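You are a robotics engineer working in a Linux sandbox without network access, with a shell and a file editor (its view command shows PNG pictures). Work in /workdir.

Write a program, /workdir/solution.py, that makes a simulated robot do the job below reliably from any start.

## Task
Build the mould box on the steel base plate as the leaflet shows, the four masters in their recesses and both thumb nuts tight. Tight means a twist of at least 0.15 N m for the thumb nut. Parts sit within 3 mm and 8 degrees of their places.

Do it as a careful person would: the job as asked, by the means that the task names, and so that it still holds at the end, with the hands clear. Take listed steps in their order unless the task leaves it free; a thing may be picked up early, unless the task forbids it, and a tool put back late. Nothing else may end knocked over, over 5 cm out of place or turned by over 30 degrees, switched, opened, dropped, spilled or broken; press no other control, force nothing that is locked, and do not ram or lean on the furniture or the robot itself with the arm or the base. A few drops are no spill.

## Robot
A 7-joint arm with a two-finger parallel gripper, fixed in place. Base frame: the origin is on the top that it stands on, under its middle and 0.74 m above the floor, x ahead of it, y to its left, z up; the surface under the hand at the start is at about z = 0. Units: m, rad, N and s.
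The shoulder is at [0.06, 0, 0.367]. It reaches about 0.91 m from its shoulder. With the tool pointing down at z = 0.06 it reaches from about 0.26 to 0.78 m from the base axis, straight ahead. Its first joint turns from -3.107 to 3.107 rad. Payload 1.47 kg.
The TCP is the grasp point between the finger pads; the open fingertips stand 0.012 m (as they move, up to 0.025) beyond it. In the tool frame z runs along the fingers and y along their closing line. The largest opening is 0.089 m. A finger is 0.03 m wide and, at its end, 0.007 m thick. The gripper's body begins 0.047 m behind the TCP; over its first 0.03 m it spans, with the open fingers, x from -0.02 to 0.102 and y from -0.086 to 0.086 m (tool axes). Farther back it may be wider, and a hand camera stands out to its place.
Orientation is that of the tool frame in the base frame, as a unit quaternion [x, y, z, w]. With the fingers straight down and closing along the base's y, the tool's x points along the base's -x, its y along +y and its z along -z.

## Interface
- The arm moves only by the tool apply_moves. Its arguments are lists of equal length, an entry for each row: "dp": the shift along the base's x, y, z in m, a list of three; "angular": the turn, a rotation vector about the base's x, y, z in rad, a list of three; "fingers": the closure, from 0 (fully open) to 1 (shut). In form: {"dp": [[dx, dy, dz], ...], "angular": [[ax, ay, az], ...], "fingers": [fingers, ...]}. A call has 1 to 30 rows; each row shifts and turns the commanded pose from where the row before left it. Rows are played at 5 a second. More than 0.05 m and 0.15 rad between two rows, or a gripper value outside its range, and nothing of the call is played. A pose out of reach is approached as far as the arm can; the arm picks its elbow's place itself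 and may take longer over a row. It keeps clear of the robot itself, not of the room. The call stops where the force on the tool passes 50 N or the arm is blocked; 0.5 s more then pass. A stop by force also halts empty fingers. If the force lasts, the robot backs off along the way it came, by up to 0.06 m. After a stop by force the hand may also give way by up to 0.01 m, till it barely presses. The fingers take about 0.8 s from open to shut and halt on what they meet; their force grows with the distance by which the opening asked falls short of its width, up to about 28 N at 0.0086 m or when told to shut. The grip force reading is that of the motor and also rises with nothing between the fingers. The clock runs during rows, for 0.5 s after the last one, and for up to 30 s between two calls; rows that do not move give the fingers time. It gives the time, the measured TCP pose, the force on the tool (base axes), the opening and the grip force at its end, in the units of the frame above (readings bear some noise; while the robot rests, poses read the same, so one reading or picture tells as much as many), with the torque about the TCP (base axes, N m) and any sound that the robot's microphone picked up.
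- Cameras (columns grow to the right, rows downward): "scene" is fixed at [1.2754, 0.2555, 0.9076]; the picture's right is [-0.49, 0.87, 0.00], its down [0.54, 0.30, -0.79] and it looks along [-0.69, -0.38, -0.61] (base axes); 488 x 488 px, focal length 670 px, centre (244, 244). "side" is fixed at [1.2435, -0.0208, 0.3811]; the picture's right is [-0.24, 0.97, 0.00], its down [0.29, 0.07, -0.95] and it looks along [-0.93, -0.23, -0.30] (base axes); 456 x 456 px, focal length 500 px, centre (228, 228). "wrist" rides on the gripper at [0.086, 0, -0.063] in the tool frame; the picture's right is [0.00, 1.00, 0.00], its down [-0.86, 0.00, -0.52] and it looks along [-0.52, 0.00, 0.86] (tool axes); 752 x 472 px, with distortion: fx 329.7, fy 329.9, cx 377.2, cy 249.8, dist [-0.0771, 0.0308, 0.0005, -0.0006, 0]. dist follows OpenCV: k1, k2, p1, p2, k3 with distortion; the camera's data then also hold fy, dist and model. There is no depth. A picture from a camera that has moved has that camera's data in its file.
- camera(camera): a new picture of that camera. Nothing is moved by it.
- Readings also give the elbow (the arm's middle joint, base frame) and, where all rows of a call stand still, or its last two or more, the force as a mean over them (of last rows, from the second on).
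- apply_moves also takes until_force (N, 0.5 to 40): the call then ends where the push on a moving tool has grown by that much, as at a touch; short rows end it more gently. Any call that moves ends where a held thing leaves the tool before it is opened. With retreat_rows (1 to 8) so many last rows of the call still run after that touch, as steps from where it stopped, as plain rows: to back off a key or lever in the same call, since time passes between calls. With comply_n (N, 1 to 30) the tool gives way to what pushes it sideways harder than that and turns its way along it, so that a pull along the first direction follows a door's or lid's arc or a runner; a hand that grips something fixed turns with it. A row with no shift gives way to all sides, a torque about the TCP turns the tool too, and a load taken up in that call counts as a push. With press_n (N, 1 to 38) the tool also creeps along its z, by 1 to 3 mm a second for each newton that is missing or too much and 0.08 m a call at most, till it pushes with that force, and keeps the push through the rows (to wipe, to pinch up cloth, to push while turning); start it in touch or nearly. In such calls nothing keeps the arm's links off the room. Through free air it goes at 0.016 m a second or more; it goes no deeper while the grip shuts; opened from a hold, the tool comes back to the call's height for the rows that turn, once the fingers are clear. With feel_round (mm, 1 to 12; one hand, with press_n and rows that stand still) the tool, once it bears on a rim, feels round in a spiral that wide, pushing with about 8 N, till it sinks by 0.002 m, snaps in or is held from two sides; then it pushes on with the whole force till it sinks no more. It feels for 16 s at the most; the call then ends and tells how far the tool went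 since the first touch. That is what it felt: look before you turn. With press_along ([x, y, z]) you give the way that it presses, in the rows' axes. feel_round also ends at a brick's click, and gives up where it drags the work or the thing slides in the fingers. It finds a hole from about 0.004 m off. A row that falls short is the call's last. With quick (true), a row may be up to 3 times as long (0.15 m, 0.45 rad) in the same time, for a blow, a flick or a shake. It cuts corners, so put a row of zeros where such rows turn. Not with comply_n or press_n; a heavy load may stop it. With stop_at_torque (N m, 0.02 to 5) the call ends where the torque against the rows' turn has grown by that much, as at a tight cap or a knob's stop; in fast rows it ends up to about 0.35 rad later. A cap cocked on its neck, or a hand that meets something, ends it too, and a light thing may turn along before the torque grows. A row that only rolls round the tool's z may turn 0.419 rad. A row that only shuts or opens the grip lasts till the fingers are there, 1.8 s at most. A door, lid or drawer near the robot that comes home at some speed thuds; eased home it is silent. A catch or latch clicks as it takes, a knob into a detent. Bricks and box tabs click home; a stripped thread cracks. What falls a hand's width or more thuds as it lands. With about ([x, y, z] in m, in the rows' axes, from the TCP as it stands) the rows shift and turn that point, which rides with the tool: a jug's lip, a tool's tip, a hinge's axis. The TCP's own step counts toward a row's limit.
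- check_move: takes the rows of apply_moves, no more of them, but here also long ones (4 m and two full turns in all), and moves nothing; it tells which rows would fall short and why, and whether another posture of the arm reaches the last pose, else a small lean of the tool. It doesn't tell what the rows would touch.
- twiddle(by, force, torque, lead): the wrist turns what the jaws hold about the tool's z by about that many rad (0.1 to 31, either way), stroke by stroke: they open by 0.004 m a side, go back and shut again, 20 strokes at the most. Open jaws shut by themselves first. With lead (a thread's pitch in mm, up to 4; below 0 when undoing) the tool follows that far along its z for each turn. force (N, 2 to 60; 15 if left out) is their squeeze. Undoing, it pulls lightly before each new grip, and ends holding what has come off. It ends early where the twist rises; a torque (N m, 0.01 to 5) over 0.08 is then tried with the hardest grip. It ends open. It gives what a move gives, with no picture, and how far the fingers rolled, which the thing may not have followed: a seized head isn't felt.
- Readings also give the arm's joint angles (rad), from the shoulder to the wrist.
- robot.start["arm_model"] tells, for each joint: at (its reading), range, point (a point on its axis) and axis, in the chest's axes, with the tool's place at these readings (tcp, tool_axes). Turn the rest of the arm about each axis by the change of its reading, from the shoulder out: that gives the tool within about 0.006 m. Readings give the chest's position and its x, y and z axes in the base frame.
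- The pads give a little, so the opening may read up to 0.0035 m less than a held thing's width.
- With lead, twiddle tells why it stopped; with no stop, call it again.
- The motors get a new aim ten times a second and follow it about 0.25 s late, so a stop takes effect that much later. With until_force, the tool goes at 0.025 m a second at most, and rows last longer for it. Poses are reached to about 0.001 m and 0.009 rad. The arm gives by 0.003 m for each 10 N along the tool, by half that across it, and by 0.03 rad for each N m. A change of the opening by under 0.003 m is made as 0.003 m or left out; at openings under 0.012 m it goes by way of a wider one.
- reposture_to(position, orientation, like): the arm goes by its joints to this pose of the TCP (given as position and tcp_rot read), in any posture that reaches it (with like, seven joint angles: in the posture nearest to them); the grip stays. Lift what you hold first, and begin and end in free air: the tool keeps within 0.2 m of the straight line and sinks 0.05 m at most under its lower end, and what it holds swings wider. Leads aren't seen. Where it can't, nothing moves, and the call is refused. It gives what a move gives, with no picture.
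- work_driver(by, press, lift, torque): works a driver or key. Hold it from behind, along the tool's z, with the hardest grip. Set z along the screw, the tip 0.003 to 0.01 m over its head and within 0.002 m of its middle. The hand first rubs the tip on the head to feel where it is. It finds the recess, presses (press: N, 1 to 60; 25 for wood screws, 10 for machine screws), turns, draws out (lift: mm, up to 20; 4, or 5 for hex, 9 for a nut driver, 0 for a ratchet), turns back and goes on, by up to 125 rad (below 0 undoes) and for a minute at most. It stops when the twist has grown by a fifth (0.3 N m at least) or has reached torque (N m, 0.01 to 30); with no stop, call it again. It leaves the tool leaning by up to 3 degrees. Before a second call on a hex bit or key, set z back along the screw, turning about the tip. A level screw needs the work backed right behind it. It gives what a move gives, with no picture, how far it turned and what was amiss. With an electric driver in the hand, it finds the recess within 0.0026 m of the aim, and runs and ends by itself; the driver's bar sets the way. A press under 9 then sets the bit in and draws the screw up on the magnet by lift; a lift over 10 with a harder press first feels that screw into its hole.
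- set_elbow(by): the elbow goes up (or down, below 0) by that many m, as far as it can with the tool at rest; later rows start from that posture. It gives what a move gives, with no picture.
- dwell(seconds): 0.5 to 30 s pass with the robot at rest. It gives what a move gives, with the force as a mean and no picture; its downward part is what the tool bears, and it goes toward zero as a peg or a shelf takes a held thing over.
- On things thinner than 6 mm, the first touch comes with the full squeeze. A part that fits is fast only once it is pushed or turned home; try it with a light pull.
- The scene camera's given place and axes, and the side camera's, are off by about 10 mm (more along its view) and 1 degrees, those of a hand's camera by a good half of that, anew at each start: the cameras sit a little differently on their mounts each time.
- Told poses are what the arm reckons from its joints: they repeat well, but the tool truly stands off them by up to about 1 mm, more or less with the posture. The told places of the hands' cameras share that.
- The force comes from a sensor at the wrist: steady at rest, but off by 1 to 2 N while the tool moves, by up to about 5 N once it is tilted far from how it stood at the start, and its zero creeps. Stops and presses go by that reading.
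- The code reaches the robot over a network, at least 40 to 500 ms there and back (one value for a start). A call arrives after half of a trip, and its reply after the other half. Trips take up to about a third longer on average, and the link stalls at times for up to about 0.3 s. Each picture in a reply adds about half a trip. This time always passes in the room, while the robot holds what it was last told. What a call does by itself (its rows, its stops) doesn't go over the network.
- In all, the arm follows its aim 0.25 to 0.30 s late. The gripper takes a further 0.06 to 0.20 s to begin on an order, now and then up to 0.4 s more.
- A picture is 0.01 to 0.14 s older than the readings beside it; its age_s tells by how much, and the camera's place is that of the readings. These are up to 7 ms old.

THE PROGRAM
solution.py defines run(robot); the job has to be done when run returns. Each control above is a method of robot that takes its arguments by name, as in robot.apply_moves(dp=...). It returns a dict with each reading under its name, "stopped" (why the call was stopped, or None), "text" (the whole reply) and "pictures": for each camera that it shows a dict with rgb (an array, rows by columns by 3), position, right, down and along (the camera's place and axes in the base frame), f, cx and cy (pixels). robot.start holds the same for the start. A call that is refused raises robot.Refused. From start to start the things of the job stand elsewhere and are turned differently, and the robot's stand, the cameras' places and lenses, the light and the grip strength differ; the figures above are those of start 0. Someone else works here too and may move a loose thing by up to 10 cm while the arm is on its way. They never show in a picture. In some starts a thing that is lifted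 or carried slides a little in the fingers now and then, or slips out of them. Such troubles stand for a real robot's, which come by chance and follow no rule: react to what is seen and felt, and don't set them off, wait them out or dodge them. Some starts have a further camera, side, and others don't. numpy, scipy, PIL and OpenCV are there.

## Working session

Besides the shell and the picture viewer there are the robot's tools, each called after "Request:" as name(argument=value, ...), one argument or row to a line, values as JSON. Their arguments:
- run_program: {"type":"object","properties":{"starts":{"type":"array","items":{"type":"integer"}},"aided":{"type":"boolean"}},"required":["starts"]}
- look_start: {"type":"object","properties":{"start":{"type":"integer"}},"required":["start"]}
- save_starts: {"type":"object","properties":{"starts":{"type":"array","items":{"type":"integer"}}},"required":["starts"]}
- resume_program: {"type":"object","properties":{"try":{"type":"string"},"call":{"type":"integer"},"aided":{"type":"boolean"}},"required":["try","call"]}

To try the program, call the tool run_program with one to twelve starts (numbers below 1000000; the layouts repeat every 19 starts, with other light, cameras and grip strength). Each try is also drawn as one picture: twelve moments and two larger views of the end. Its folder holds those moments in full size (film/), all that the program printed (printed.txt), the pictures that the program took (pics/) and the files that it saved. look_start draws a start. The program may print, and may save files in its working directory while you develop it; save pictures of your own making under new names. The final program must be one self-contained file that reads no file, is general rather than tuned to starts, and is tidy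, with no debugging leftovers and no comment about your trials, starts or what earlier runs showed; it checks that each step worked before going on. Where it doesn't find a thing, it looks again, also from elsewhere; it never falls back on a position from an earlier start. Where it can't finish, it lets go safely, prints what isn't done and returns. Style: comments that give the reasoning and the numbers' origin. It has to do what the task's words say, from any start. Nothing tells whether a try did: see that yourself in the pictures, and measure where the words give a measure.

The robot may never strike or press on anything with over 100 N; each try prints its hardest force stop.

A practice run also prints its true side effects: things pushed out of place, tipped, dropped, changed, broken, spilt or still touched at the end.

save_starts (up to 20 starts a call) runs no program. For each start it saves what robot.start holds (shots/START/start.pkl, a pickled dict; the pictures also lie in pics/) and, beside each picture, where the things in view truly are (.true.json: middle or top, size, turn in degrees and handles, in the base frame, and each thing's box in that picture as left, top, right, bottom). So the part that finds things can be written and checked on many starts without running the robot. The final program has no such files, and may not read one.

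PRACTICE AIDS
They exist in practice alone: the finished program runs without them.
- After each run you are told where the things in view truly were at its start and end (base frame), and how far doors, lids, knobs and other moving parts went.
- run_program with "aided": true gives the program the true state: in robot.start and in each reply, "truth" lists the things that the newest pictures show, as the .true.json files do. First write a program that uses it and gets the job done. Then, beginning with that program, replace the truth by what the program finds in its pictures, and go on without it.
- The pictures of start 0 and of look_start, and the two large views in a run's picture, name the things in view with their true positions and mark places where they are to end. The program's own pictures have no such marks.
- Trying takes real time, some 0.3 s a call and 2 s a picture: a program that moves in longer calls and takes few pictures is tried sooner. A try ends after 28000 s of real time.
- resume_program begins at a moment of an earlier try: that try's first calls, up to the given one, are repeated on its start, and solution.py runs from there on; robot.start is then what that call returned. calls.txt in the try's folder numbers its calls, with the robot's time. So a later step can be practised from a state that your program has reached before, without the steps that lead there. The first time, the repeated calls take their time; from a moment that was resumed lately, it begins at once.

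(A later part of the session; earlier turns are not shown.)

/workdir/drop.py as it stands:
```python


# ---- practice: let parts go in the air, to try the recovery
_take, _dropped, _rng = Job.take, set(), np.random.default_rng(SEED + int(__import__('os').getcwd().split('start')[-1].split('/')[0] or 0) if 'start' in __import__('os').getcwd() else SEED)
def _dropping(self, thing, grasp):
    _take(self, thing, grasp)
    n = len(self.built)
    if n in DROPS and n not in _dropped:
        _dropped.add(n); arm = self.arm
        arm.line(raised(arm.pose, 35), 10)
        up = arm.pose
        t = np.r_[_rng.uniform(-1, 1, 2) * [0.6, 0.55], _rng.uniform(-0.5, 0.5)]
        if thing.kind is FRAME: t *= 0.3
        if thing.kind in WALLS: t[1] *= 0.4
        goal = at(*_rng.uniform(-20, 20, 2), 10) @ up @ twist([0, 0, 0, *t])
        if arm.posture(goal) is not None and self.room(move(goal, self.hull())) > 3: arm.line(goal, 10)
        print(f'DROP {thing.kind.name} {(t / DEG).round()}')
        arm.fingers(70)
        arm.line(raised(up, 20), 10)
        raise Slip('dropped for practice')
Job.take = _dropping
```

View /tmp/a.png

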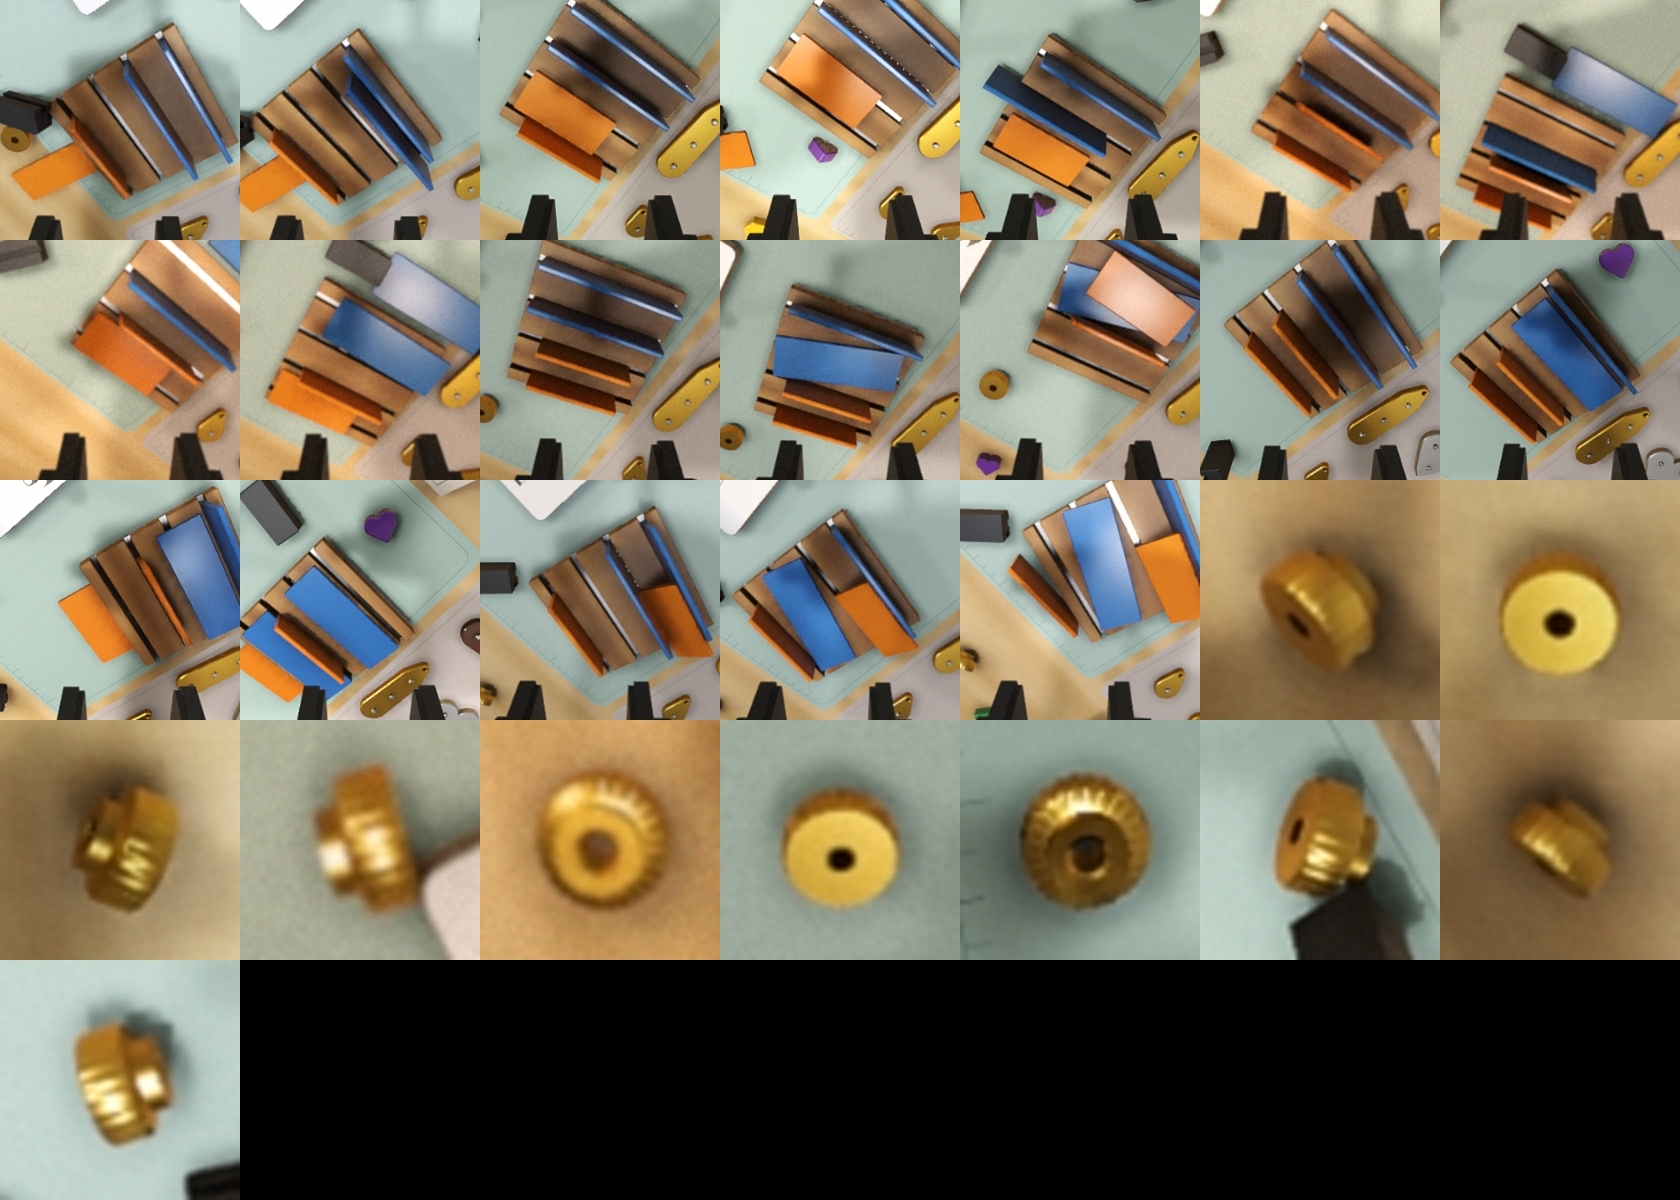

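```bash
cd /workdir; wc -l src/*; cat src/a_geometry.py; cat build.sh
```

```text
  361 src/a_geometry.py
  265 src/b_vision.py
  119 src/c_arm.py
  273 src/d_bench.py
  527 src/e_job.py
 1545 total
"""Builds the mould box: masters, corner posts, walls, clamp frame, thumb nuts.

Everything is found with the hand camera, by fitting the parts' known edges to its pictures. The
camera is first calibrated on the base plate. A part is looked at before it is taken, measured again
in the fingers over its place, set down by touch, and looked at once more where it sits.

Lengths are in mm and angles in rad; poses are 4 x 4 matrices in the robot's base frame.
"""
from functools import cached_property, lru_cache
from itertools import islice

import cv2
import numpy as np
from scipy.ndimage import map_coordinates
from scipy.optimize import least_squares
from scipy.spatial.transform import Rotation

PI = np.pi
DEG = PI / 180


class Setback(Exception):
    """A step went wrong in a way that a fresh attempt may mend."""


class Slip(Setback):
    """The held part has left the fingers."""


class Impasse(Exception):
    """The job cannot go on."""


# ------------------------------------------------------------------------------------------ poses

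def rigid(rotation, position):
    pose = np.eye(4)
    pose[:3, :3], pose[:3, 3] = rotation, position
    return pose


def twist(six):
    """The pose made of a shift (three numbers) and a rotation vector (three more)."""
    return rigid(cv2.Rodrigues(np.array(six[3:], float))[0], six[:3])


def at(x=0.0, y=0.0, z=0.0, yaw=0.0):
    return twist([x, y, z, 0, 0, yaw])


def downward(position, heading, lean=0.0):
    """A tool pose, fingers down, the camera on the side of `heading`; the fingers lean towards it."""
    return at(*position, heading) @ twist([0, 0, 0, PI, 0, 0]) @ twist([0, 0, 0, 0, lean, 0])


def inv(pose):
    return rigid(pose[:3, :3].T, -pose[:3, :3].T @ pose[:3, 3])


def move(pose, points):
    return np.asarray(points, float) @ pose[:3, :3].T + pose[:3, 3]


def raised(pose, by):
    return at(z=by) @ pose


def rotvec(pose):
    return Rotation.from_matrix(pose[:3, :3]).as_rotvec()


def yaw_of(pose):
    return np.arctan2(pose[1, 0], pose[0, 0])


def tilt_of(pose):
    return np.arccos(np.clip(pose[2, 2], -1, 1))


def wrap(angle, period=2 * PI):
    return (angle + period / 2) % period - period / 2


def apart(a, b):
    """The distance between two poses, seen from above."""
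    return np.linalg.norm(a[:2, 3] - b[:2, 3])


def blend(a, b, share):
    turn = twist([0, 0, 0, *(rotvec(b @ inv(a)) * share)])
    return rigid(turn[:3, :3] @ a[:3, :3], a[:3, 3] + (b[:3, 3] - a[:3, 3]) * share)


# ----------------------------------------------------------------------------------------- shapes
# An outline is a function (x, y) -> signed distance, below zero inside.

def disc(radius, cx=0.0, cy=0.0):
    return lambda x, y: np.hypot(x - cx, y - cy) - radius


def box(half_x, half_y, cx=0.0, cy=0.0, corner=0.0):
    def outline(x, y):
        u, v = abs(x - cx) - half_x + corner, abs(y - cy) - half_y + corner
        return np.hypot(np.maximum(u, 0), np.maximum(v, 0)) + np.minimum(np.maximum(u, v), 0) - corner
    return outline


def taper(big, small):
    """The hull of two discs, each given as (radius, x, y)."""
    (r0, x0, y0), (r1, x1, y1) = big, small
    length = np.hypot(x1 - x0, y1 - y0)
    dx, dy, slope = (x1 - x0) / length, (y1 - y0) / length, (r0 - r1) / length

    def outline(x, y):
        u, v = (x - x0) * dx + (y - y0) * dy, abs((y - y0) * dx - (x - x0) * dy)
        nearest = np.clip(u - v * slope / np.sqrt(1 - slope ** 2), 0, length)
        return np.hypot(u - nearest, v) - (r0 - slope * nearest)
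    return outline


def hexagon(half_flats):
    return lambda x, y: np.maximum(abs(y), abs(x) * np.sqrt(0.75) + abs(y) / 2) - half_flats


def union(*outlines):
    return lambda x, y: np.minimum.reduce([outline(x, y) for outline in outlines])


def cut(outline, *holes):
    return lambda x, y: np.maximum(outline(x, y), -union(*holes)(x, y))


def grown(outline, by, cx=0.0, cy=0.0):
    return lambda x, y: outline(x - cx, y - cy) - by


def trace(outline, half, spacing):
    """Points along an outline and their outward normals; corners have none and are left out."""
    def normals(p, step):
        x, y = p.T
        n = np.column_stack([outline(x + step, y) - outline(x - step, y),
                             outline(x, y + step) - outline(x, y - step)])
        return n / (np.linalg.norm(n, axis=1, keepdims=True) + 1e-9)

    cell, origin = 0.2, -np.array(half) - 2
    x, y = np.meshgrid(*(np.arange(o, -o, cell) for o in origin))
    loops = cv2.findContours((outline(x, y) < 0).astype(np.uint8), cv2.RETR_LIST, cv2.CHAIN_APPROX_NONE)[0]
    points = np.vstack([loop[::round(spacing / cell), 0] for loop in loops]) * cell + origin
    points -= normals(points, 0.02) * outline(*points.T)[:, None]
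    normal = normals(points, 0.02)
    along = normal[:, ::-1] * [-0.6, 0.6]
    straight = np.maximum(abs(outline(*(points + along).T)), abs(outline(*(points - along).T))) < 0.12
    return points[straight], normal[straight]


class Prism:
    """An outline drawn up from z = 0 to `height`; `half` is half its extent in x and y."""

    def __init__(self, outline, half, height):
        self.outline, self.half, self.height = outline, half, height

    def distance(self, points):
        side = self.outline(points[..., 0], points[..., 1])
        end = abs(points[..., 2] - self.height / 2) - self.height / 2
        return np.hypot(np.maximum(side, 0), np.maximum(end, 0)) + np.minimum(np.maximum(side, end), 0)

    def hides(self, points, eye):
        """Which lines of sight pass through the prism (all in its own frame)."""
        ray = eye - points + 1e-9
        low = (np.array([-self.half[0], -self.half[1], 0]) - points) / ray
        high = (np.array([*self.half, self.height]) - points) / ray
        enter, leave = np.minimum(low, high).max(1).clip(0), np.maximum(low, high).min(1).clip(None, 1)
        hit = enter < leave
        share = np.linspace(enter[hit], leave[hit], 24)[..., None]
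        hit[hit] = self.distance(points[hit] + ray[hit] * share).min(0, initial=1) < -0.15
        return hit


def block(x0, x1, y0, y1, z0, z1):
    """A box as a solid: a prism with its pose."""
    half = abs(x1 - x0) / 2, abs(y1 - y0) / 2
    return Prism(box(*half), half, z1 - z0), at((x0 + x1) / 2, (y0 + y1) / 2, z0)


def carried(pose, solids):
    return [(prism, pose @ own) for prism, own in solids]


class Kind(Prism):
    """A kind of part: its shape, its looks and how it may be gripped.

    colour: hue in degrees, its tolerance and the least saturation; None for black or bare metal.
    period: the turn after which it looks the same; 0 for a round part.
    grips: (x, y, closing direction, width) in the part's frame.
    tip: how high over the part's underside the fingertips end.
    mirror: the direction of the line about which it can be turned over and stay the same, if any.
    neck: the height of a narrower foot under the outline.
    """

    def __init__(self, name, outline, half, height, colour=None, period=2 * PI, grips=(), tip=0.0,
                 mirror=0.0, bevel=0.0, neck=0.0, corners=(), spacing=1.2):
        super().__init__(outline, half, height)
        self.name, self.colour, self.period, self.grips, self.tip = name, colour, period, grips, tip
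        self.mirror, self.bevel, self.neck, self.corners = mirror, bevel, neck, corners
        self.rim, self.normal = trace(outline, half, spacing)
        self.face, self.middle = outline, at(z=height / 2)

    def topside(self, pose):
        """The same lie of the part, told with its top upwards if its two ends are alike."""
        if self.mirror is None or pose[2, 2] >= 0:
            return pose
        return pose @ twist([0, 0, self.height, PI * np.cos(self.mirror), PI * np.sin(self.mirror), 0])

    @cached_property
    def surface(self):
        """Points strewn over the part, about its middle, and their normals, as long as their share of its area."""
        def distance(points):
            return self.distance(points) + 2.5 * (points[:, 2] < self.neck) * (self.neck > 0)

        (x, y), top = self.half, self.height
        grid = np.mgrid[-x - 1:x + 1.1, -y - 1:y + 1.1, -1:top + 1.1].reshape(3, -1).T + 0.2
        shell = grid[abs(distance(grid)) < 0.5]
        points = np.random.default_rng(0).permutation(shell)[:300]
        normals = np.column_stack([self.distance(points + d) - self.distance(points - d) for d in 0.5 * np.eye(3)])
        return points - [0, 0, top / 2], normals * len(shell) / len(points)

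    def edges(self, eye):
        """Points on the edges that show from `eye`, and the edges' directions (in the part's frame)."""
        outward = ((eye[:2] - self.rim) * self.normal).sum(1)
        tangent = np.column_stack([-self.normal[:, 1], self.normal[:, 0], np.zeros(len(outward))])
        points, along, bare = [], [], []
        for level, up in ((self.height, 1), (self.neck, -1)):
            # A bevel has two edges close together; only the one that makes the silhouette is sure.
            rise = up * (eye[2] - level)
            side, slope, end = outward > 0, outward + rise > 0, rise > 0
            for inset, drop, shown in ((1, 0, slope != end), (0, 1, slope != side), (0.5, 0.5, side & end & self.sharp)):
                rim = (self.rim - self.normal * inset * self.bevel)[shown]
                points.append(np.column_stack([rim, np.full(len(rim), level - up * drop * self.bevel)]))
                along.append(tangent[shown])
                bare += [end] * len(rim)
        uprights = np.array([(x, y, z) for x, y in self.corners
                             for z in np.arange(2, self.height - 1, 2.0)]).reshape(-1, 3)
        points, along = np.vstack([*points, uprights]), np.vstack([*along, np.tile([0, 0, 1], (len(uprights), 1))])
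        shown = np.array(bare + [False] * len(uprights), bool)
        shown[~shown] = ~self.hides(points[~shown], eye)
        return points[shown], along[shown]

    @property
    def sharp(self):
        return self.bevel < 0.6


# The parts' sizes were measured in close pictures of the hand camera. The masters are drawn as they
# lie in the plate, seen as in the leaflet's view from above: x to the right, the red mark at -y.
ALL_ROUND = np.arange(0, PI, 15 * DEG)
HEXAGON = Kind('hexagon master', hexagon(11.7), (13.5, 11.7), 12, (49, 14, 0.62), 60 * DEG,
               [(0, 0, a * DEG, 23.4) for a in (30, 90, 150)], tip=3.8, bevel=1.2)
TEARDROP = Kind('teardrop master', taper((10.45, 4, 0), (1.2, -13.3, 0)), (14.5, 10.5), 12, (140, 25, 0.42),
                2 * PI, [(3.5, 0, a * DEG, 21) for a in (58, 75, 90, 105, 122)], tip=3.8, bevel=1.2)
HEART = Kind('heart master', union(*(taper((7, x, 4.3), (1.1, 0, -10.5)) for x in (-5.5, 5.5))),
             (12.6, 11.7), 12, (272, 22, 0.4), 2 * PI,
             [(0, 3, 0, 25), (0, 0, PI / 2, 23), (-2.5, 1.6, -42 * DEG, 22), (2.5, 1.6, 42 * DEG, 22)],
             tip=3.8, mirror=PI / 2, bevel=1.2)
RING = Kind('ring master', cut(disc(12.5), disc(5)), (12.5, 12.5), 12, (337, 18, 0.4), 0,
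            [(0, 0, a, 25) for a in ALL_ROUND], tip=3.8, bevel=1.2)
NUT = Kind('thumb nut', cut(disc(11.8), disc(3.25)), (12.5, 12.5), 15, (42, 14, 0.6), 0,
           [(0, 0, a, 24.5) for a in ALL_ROUND], tip=3, mirror=None, bevel=0.2, neck=4.5)
POST = Kind('corner post', cut(box(10, 10), box(5.1, 2.5, -10, 0), box(2.5, 5.1, 0, -10)), (10, 10), 44,
            None, 2 * PI, [(0, 0, a, 20) for a in (0, PI / 2)], tip=22, mirror=PI / 4, bevel=1.2,
            corners=[(x, y) for x in (-10, 10) for y in (-10, 10)]
            + [(-10, -2.5), (-10, 2.5), (-2.5, -10), (2.5, -10)], spacing=0.8)


def wall(name, half, colour, offsets):
    """A wall. Its ends are short but alone tell where it is lengthwise, so they get many points."""
    kind = Kind(name, box(half, 2), (half, 2), 36, colour, PI, [(x, 0, PI / 2, 4) for x in offsets], tip=20, bevel=1.2,
                corners=[(x, y) for x in (-half, half) for y in (-2, 2)], spacing=half / 25)
    ends = np.array([(x, y) for x in (-half, half) for y in np.linspace(-1, 1, 14)])
    kind.rim, kind.normal = np.vstack([kind.rim, ends]), np.vstack([kind.normal, ends * [1 / half, 0]])
    return kind


# A short wall is taken off its middle, so that the opening finger's rib passes beside the stud.
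LONG_WALL = wall('long wall', 51.5, (216, 16, 0.55), [0])
SHORT_WALL = wall('short wall', 37.5, (25, 11, 0.72), [-14, 14])
STUD_X = 83.0
FRAME = Kind('clamp frame', cut(union(box(67, 53, corner=4), box(94, 12, corner=9)), box(52, 38.2),
                                disc(4, -STUD_X), disc(4, STUD_X)), (94, 53), 8, None, PI,
             [(0, y, PI / 2, 15) for y in (-45.5, 45.5)], tip=1, bevel=0.8, spacing=2)

# The rack that the walls come in: they stand in its four grooves, on a floor 6 mm high.
GROOVES, RACK_FLOOR = (-45, -15, 15, 45), 6.0
RACK = Kind('rack', cut(box(56, 58), *(box(60, 2.5, 0, y) for y in GROOVES)), (56, 58), 15, (28, 14, 0.35), PI, spacing=3)

# The plate: its top, the floors of its recesses and sockets, the studs' shoulders and their tips.
PLATE_TOP, RECESS_FLOOR, SOCKET_FLOOR, SHOULDER, STUD_TIP = 16.0, 13.0, 8.0, 52.0, 66.0
PLAY = 0.8  # what recesses, sockets and slots leave on each side
RECESSES = {HEXAGON: (23.5, 17), TEARDROP: (-23.5, -17), HEART: (23.5, -17), RING: (-23.5, 17)}
SOCKETS = [(57, 43), (-57, 43), (-57, -43), (57, -43)]


class Plate(Kind):
    """The base plate, known by the lines in its top: rim, sockets, recesses and red mark."""

    def __init__(self):
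        super().__init__('base plate', box(96, 62, corner=6), (96, 62), PLATE_TOP, (358, 14, 0.35), spacing=4)
        self.face = box(30, 3, 0, -57.4)
        lines = [self.face, grown(self.outline, -0.5), disc(12.5 + PLAY, *RECESSES[RING])]
        lines += [grown(kind.outline, PLAY, *RECESSES[kind]) for kind in (HEXAGON, TEARDROP, HEART)]
        lines += [box(10 + PLAY, 10 + PLAY, *xy) for xy in SOCKETS]
        self.rim, self.normal = map(np.vstack, zip(*(trace(line, self.half, 2.4) for line in lines)))
        self.studs = [(Prism(disc(radius), (radius, radius), top), at(x))
                      for x in (-STUD_X, STUD_X) for radius, top in ((7.5, SHOULDER), (3, STUD_TIP))]

    def edges(self, eye):
        points = np.column_stack([self.rim, np.full(len(self.rim), PLATE_TOP)])
        along = np.column_stack([-self.normal[:, 1], self.normal[:, 0], np.zeros(len(points))])
        shown = ~hidden(points, eye, self.studs)
        return points[shown], along[shown]


PLATE = Plate()


# ---------------------------------------------------------------------------------------- gripper

FULL_OPENING = 89.4  # the opening is this times (1 - closure), by the gripper's readings


def tip_reach(width):
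    """How far the fingertips stand beyond the TCP. They swing on 55 mm links (fitted to touches)."""
    return np.sqrt(55 ** 2 - (width / 2 - 9) ** 2) - 30


def finger_boxes(width):
    """The fingers in the tool's frame: the 7 mm blade, the narrow rib behind it, the knuckle, the link."""
    tip, pad = tip_reach(width), width / 2
    return [(-half, half, side * pad, side * (pad + thick), tip - top, tip - end)
            for half, thick, end, top in ((15.5, 7, 0, 38), (7, 13.5, 7.3, 38), (15.5, 19, 36, 50), (15.5, 36, 50, 75))
            for side in (-1, 1)]


# The rest of the hand, a little larger than it is: the body, the camera, the box on the far side.
BODY_BOXES = [(-42, 42, -68, 68, -200, -47), (42, 112, -32, 32, -130, -42), (-80, -42, -35, 35, -150, -75)]


def skin(boxes, spacing):
    """Points on the surfaces of boxes."""
    clouds = []
    for bounds in boxes:
        pairs = np.reshape(bounds, (3, 2))
        axes = [np.linspace(a, b, int(abs(b - a) / spacing) + 2) for a, b in pairs]
        grid = np.stack(np.meshgrid(*axes), -1).reshape(-1, 3)
        clouds.append(grid[((grid == pairs[:, 0]) | (grid == pairs[:, 1])).any(1)])
    return np.vstack(clouds)


@lru_cache
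def hand_points(width, spacing=5):
    return np.vstack([skin(finger_boxes(width), spacing), skin(BODY_BOXES, 25)])

#!/bin/bash
# [DROPS=0,1,..] ./build.sh [final | RUN/state_file.pkl]
cd /workdir; cat src/a_*.py src/b_*.py src/c_*.py src/d_*.py src/e_*.py > main.py
if [ "$1" == "final" ]; then grep -v '# DEBUG$' main.py > solution.py; else (cat main.py; if [ -n "$DROPS" ]; then echo "DROPS, SEED = [$DROPS], ${SEED:-0}"; cat drop.py; fi; cat shim.py; [ -n "$EXTRA" ] && cat $EXTRA; echo "RESUME = '$1'") > solution.py; fi
python3 -c "import ast;ast.parse(open('/workdir/solution.py').read())"
```

```bash
cd /workdir; cat src/b_vision.py
```

```text
# ----------------------------------------------------------------------------------------- vision

def hidden(points, eye, solids):
    hit = np.zeros(len(points), bool)
    for prism, pose in solids:
        back = inv(pose)
        hit |= prism.hides(move(back, points), move(back, eye))
    return hit


def camera_pose(picture):
    axes = np.column_stack([picture['right'], picture['down'], picture['along']])
    return rigid(Rotation.from_matrix(axes).as_matrix(), np.array(picture['position']) * 1000)


class View:
    """A picture of the hand camera. `mount` corrects the told pose; `seat` is that pose in the tool."""

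    def __init__(self, picture, mount, seat, width):
        self.picture, self.told = picture, camera_pose(picture)
        self.pose, self.tool = self.told @ mount, self.told @ inv(seat)
        self.image = cv2.GaussianBlur(picture['rgb'].astype(np.float32), (0, 0), 0.7)
        self.fingers = carried(self.tool, [block(*bounds) for bounds in finger_boxes(width)])
        self.free = np.zeros(self.image.shape[:2], np.uint8)
        self.free[3:-3, 3:-3] = 1
        for bounds in finger_boxes(width):
            outline = self.project(move(self.tool, skin([bounds], 10)))
            cv2.fillConvexPoly(self.free, cv2.convexHull(outline.astype(np.int32)), 0)

    def project(self, points, pose=None):
        """Pixel positions, with the lens's distortion; what is far out of sight lands far outside."""
        p = move(inv(self.pose if pose is None else pose), points)
        depth = np.maximum(p[..., 2], 0.4 * np.hypot(p[..., 0], p[..., 1]) + 1e-6)
        x, y, lens = p[..., 0] / depth, p[..., 1] / depth, self.picture
        k1, k2, p1, p2, k3 = lens.get('dist', (0, 0, 0, 0, 0))
        r = x * x + y * y
        radial = 1 + r * (k1 + r * (k2 + r * k3))
        u = (x * radial + 2 * p1 * x * y + p2 * (r + 2 * x * x)) * lens['f'] + lens['cx']
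        v = (y * radial + p1 * (r + 2 * y * y) + 2 * p2 * x * y) * lens.get('fy', lens['f']) + lens['cy']
        return np.stack([u, v], -1) - 0.5

    def sample(self, pixels, image=None, mode=cv2.INTER_LINEAR):
        pixels = pixels.astype(np.float32)
        return cv2.remap(self.image if image is None else image, pixels[..., 0], pixels[..., 1], mode)

    def inside(self, pixels):
        return ((pixels > 4) & (pixels < np.array(self.free.shape[::-1]) - 5)).all(-1)

    def redraw(self, plane):
        """The picture on a level grid of points: its colours, its gradients' products and its worth.

        It is worth most where it is seen from straight above, and nothing behind the fingers.
        """
        pixels = self.project(plane)
        rgb = self.sample(pixels)
        soft = cv2.GaussianBlur(np.sqrt(rgb + 8), (0, 0), 0.8)
        gx, gy = (cv2.Sobel(soft, cv2.CV_32F, *order, scale=0.125) for order in ((1, 0), (0, 1)))
        sight = self.pose[:3, 3] - plane
        steep = np.clip(sight[..., 2] / np.linalg.norm(sight, axis=2), 0, 1) ** 3
        free = cv2.erode(self.sample(pixels, self.free, cv2.INTER_NEAREST), np.ones((5, 5)))
        return rgb, ((gx * gx).sum(2), (gx * gy).sum(2), (gy * gy).sum(2)), free * steep

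    def edge_points(self, kind, pose, solids):
        """The points of a part's edges that this view shows, and the edges' directions."""
        eye = self.pose[:3, 3]
        points, along = kind.edges(move(inv(pose), eye))
        placed = move(pose, points)
        shown = self.inside(self.project(placed))
        shown[shown] = ~hidden(placed[shown], eye, [*self.fingers, *solids])
        return points[shown], along[shown]

    def find_edges(self, points, along, reach):
        """Looks across expected edges, `reach` px to each side, for the picture's own edges.

        Gives the expected pixels, the normals, the offsets found and their strength from 0 to 1.
        """
        pixels = self.project(points)
        tangent = self.project(points + 0.1 * along) - pixels
        tangent /= np.linalg.norm(tangent, axis=1, keepdims=True) + 1e-9
        normal = tangent[:, ::-1] * [1, -1]
        steps = np.arange(-reach - 1, reach + 1.01, 0.5)
        line = pixels[:, None] + normal[:, None] * steps[:, None]
        profile = sum(self.sample(line + k * tangent[:, None], mode=cv2.INTER_CUBIC) for k in (-1.5, 0, 1.5)) / 3
        slope, steps = np.linalg.norm(profile[:, 2:] - profile[:, :-2], axis=2), steps[1:-1]
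        # The same contrast is fewer grey levels in the dark, so the measure of strength scales along.
        strength = slope / (slope + 3 + 0.06 * profile[:, 1:-1].max(2))
        peak = (slope[:, 1:-1] >= slope[:, :-2]) & (slope[:, 1:-1] > slope[:, 2:])
        merit = peak * strength[:, 1:-1] * np.exp(-0.5 * (steps[1:-1] / reach) ** 2)
        row, best = np.arange(len(points)), merit.argmax(1) + 1
        a, b, c = (slope[row, best + k] for k in (-1, 0, 1))
        offset = steps[best] + np.clip(0.25 * (a - c) / np.minimum(a - 2 * b + c, -1e-6), -0.5, 0.5)
        return pixels, normal, offset, strength[row, best] * (merit.max(1) > 0)


def colour_match(kind, rgb):
    """How well each pixel has the kind's colour, from 0 to 1."""
    hue, saturation, value = cv2.split(cv2.cvtColor(np.clip(rgb / 255, 0, 1).astype(np.float32), cv2.COLOR_RGB2HSV))
    if kind is POST:
        return np.clip((0.42 - value) / 0.12, 0, 1)
    if kind.colour is None:
        return np.clip((0.2 - saturation) / 0.08, 0, 1)
    own, tolerance, least = kind.colour
    return np.clip(2 - 2 * abs(wrap(hue - own, 360)) / (1.5 * tolerance), 0, 1) \
        * np.clip((saturation - least) / 0.12 + 0.5, 0, 1)


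def search(kind, views, centre, half, cell, yaws=None, count=1):
    """The likeliest poses of a part that stands on `centre`'s plane, within `half` (x, y) of it.

    Each view is redrawn from above in the plane of the part's top, where that top has its true
    outline whatever the viewpoint. The outline is then slid over the mean of the views' edge
    directions and colours, so that glare and shadows, which differ between views, count little.
    """
    size = int(np.hypot(*kind.half) / cell) + 2
    xs, ys = (np.arange(-int(h / cell) - size, int(h / cell) + size + 1) * cell for h in half)
    x, y = np.meshgrid(xs, ys)
    plane = move(centre, np.stack([x, y, np.full_like(x, kind.height - kind.bevel / 2)], -1))
    field, weights = np.zeros((*x.shape, 3), np.float32), np.full((*x.shape, 1), 0.02, np.float32)
    for view in views:
        rgb, (xx, xy, yy), weight = view.redraw(plane)
        power = xx + yy + 0.25 ** 2
        field += weight[..., None] * np.dstack([(xx - yy) / power, 2 * xy / power, colour_match(kind, rgb)])
        weights += weight[..., None]
    field /= weights

    if yaws is None:
        yaws = np.arange(0, kind.period or 1e-3, min(8 * DEG, 2 * cell / np.hypot(*kind.half)))
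    u, v = np.meshgrid(*[np.arange(-size, size + 1) * cell] * 2)
    best, best_yaw = -np.inf, 0
    for yaw in yaws:
        c, s = np.cos(yaw), np.sin(yaw)
        rim = (kind.rim - kind.normal * kind.bevel / 2) @ [[c, s], [-s, c]]
        column, row = np.round(rim / cell + size).astype(int).T
        angle = 2 * (np.arctan2(kind.normal[:, 1], kind.normal[:, 0]) + yaw)
        template = np.zeros((*u.shape, 3), np.float32)
        np.add.at(template, (row, column), np.column_stack([np.cos(angle), np.sin(angle), 0 * angle]) / len(rim))
        face = kind.face(c * u + s * v, c * v - s * u) < -0.5
        template[..., 2] = 0.4 * face / face.sum()
        score = cv2.matchTemplate(field, template, cv2.TM_CCORR)
        best, best_yaw = np.maximum(best, score), np.where(score > best, yaw, best_yaw)

    found = []
    for _ in range(count):
        row, column = np.unravel_index(best.argmax(), best.shape)
        found.append((centre @ at(xs[column + size], ys[row + size], 0, best_yaw[row, column]), best[row, column]))
        dx, dy = np.meshgrid(xs[size:-size] - xs[column + size], ys[size:-size] - ys[row + size])
        c, s = np.cos(best_yaw[row, column]), np.sin(best_yaw[row, column])
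        best[box(*kind.half)(c * dx + s * dy, c * dy - s * dx) < 6] = -1
    return found


def colour_map(kind, view, others):
    """Speaks for (+1) and against (-1) the kind in each pixel; 0 on the fingers and on known look-alikes."""
    votes = (2 * colour_match(kind, view.image) - 1) * view.free
    for other, pose in others:
        outline = view.project(move(pose @ other.middle, other.surface[0]))
        cv2.fillConvexPoly(votes, cv2.convexHull(outline.astype(np.int32)), 0)
    return cv2.GaussianBlur(votes, (0, 0), 1.5)


def colour_blobs(views, maps, centre, half, count):
    """The points, up to 6 cm high, where all views show a patch of the colour amid other colours."""
    x, y = np.meshgrid(*(np.arange(-h, h, 2.0) for h in half))
    planes = [move(centre, np.stack([x, y, np.full_like(x, z)], -1)) for z in range(4, 60, 6)]
    votes = [sum(view.sample(view.project(plane), votes) for view, votes in zip(views, maps)) for plane in planes]
    strength = np.array([cv2.GaussianBlur(v, (0, 0), 2.5) - cv2.GaussianBlur(v, (0, 0), 15) for v in votes])
    blobs = []
    for _ in range(count):
        blobs.append(np.array(planes)[np.unravel_index(strength.argmax(), strength.shape)])
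        strength[:, np.linalg.norm((planes[0] - blobs[-1])[..., :2], axis=2) < 35] = -np.inf
    return blobs


def tumble(kind, views, maps, spot):
    """How a part near `spot` may lie, any way round: poses, and how well its colour fills their silhouettes.

    A population of poses is bred for silhouettes that cover the most of the colour and the least else.
    """
    points, normals = kind.surface
    rng, size = np.random.default_rng(0), np.linalg.norm([*kind.half, kind.height / 2])
    turns, places = Rotation.random(1500, rng), spot + rng.normal(0, size / 3, (1500, 3)) * [1, 1, 0.3]
    for spread in np.geomspace(0.4, 0.03, 14):
        matrices = turns.as_matrix().transpose(0, 2, 1)
        places[:, 2] = np.maximum(places[:, 2], -(points @ matrices)[..., 2].min(1))
        cloud, outward = points @ matrices + places[:, None], normals @ matrices
        covered, whole = 0, 0
        for view, votes in zip(views, maps):
            sight = view.pose[:3, 3] - spot
            shown = np.maximum(outward @ (sight / np.linalg.norm(sight)), 0)
            covered, whole = covered + (shown * view.sample(view.project(cloud), votes)).sum(1), whole + shown.sum(1)
        best = np.argsort(-covered)[:40]
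        found = [(rigid(matrices[k].T, places[k]) @ inv(kind.middle), covered[k] / whole[k]) for k in best[:3]]
        parents, change = np.tile(best, 12), rng.normal(0, spread, (2, 480, 3))
        change[:, :40] = 0
        turns, places = Rotation.from_rotvec(change[0]) * turns[parents], places[parents] + change[1] * size / 2
    return found


STANDING = (5, 5, 0.01, 1e-4, 1e-4, 0.2)  # how far a part on a level top may be from a guess
LYING = (4, 4, 4, 0.15, 0.15, 0.15)  # and one that has fallen


def fit(kind, pose, views, freedom=STANDING, solids=(), reaches=(4, 3, 2, 1.5), pivot=None):
    """Draws a part's edges onto those of the pictures. Gives its pose and the share of edges met.

    `freedom` is the spread allowed along and about the axes of `pivot` (the part's own if None).
    """
    pivot = pose if pivot is None else pivot
    freedom, state, own = np.array(freedom, float), np.zeros(6), inv(pivot) @ pose
    nudges = np.diag([0.01] * 3 + [1e-4] * 3)
    met = np.zeros(1)
    for reach in reaches:
        now, slopes, gaps, weights = pivot @ twist(state) @ own, [], [], []
        for view in views:
            points, along = view.edge_points(kind, now, solids)
            if len(points):
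                pixels, normal, offset, strength = view.find_edges(move(now, points), along @ now[:3, :3].T, reach)
                shifted = [view.project(move(pivot @ twist(state + d) @ own, points)) - pixels for d in nudges]
                slopes.append((np.array(shifted) * normal).sum(2).T / nudges.diagonal())
                gaps.append(offset)
                weights.append(strength)
        if not slopes:
            return pose, 0.0
        slopes, gaps, weights = np.vstack(slopes), np.concatenate(gaps), np.concatenate(weights)
        step = np.zeros(6)
        for scale in (reach, reach / 2, reach / 3, reach / 3):
            trust = weights / (1 + ((gaps - slopes @ step) / scale) ** 2)
            step = np.linalg.solve(slopes.T * trust @ slopes + np.diag(freedom ** -2.0),
                                   slopes.T * trust @ gaps - state / freedom ** 2)
        state += step
        met = np.clip(2 * weights - 0.4, 0, 1) * np.exp(-0.5 * ((gaps - slopes @ step) / 0.8) ** 2)
    return pivot @ twist(state) @ own, met.sum() / max(len(met), 30)


AFLOAT = (8, 8, 8, 0.03, 0.03, 0.05)  # how far anything may seem off to a camera that is not calibrated


def sight_plate(view, guess, half):
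    """Finds the plate before calibration, when it may seem up to 30 mm nearer or farther than it is."""
    tries = [search(PLATE, [view], raised(guess, rise), (half, half), 1.5, np.arange(-4, 4.1, 2) * DEG)[0]
             for rise in range(-30, 31, 5)]
    pose, score = max(tries, key=lambda found: found[1])
    pose, met = fit(PLATE, pose, [view], AFLOAT, reaches=(8, 6, 4, 3, 2, 1.5))
    red = colour_match(PLATE, view.sample(view.project(move(pose, [[(x, -57.4, PLATE_TOP) for x in range(-25, 26, 2)]]))))
    return pose, met + 0.05 * red.mean()


def solve_mount(sightings, plate):
    """The camera's correction and the plate's pose that best explain (view, seeming pose) pairs."""
    points = PLATE.edges(np.array([0, 0, 500]))[0][::12]
    seen = [(view, view.project(move(pose, points))) for view, pose in sightings]

    def unpack(x):
        return twist([*x[:3], *x[3:6] / 100]), plate @ at(x[6], x[7], 0, x[8] / 100)

    def errors(x):
        mount, pose = unpack(x)
        gaps = [(view.project(move(pose, points), view.told @ mount) - pixels)[view.inside(pixels)].ravel()
                for view, pixels in seen]
        return np.concatenate([*gaps, 0.05 * x[:6]])

    solution = least_squares(errors, np.zeros(9), loss='soft_l1')
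    print(f'mount {solution.x[:6].round(2)} plate {unpack(solution.x)[1][:2, 3].round(2)} rms {solution.fun.std():.2f}')  # DEBUG
    return unpack(solution.x)
```

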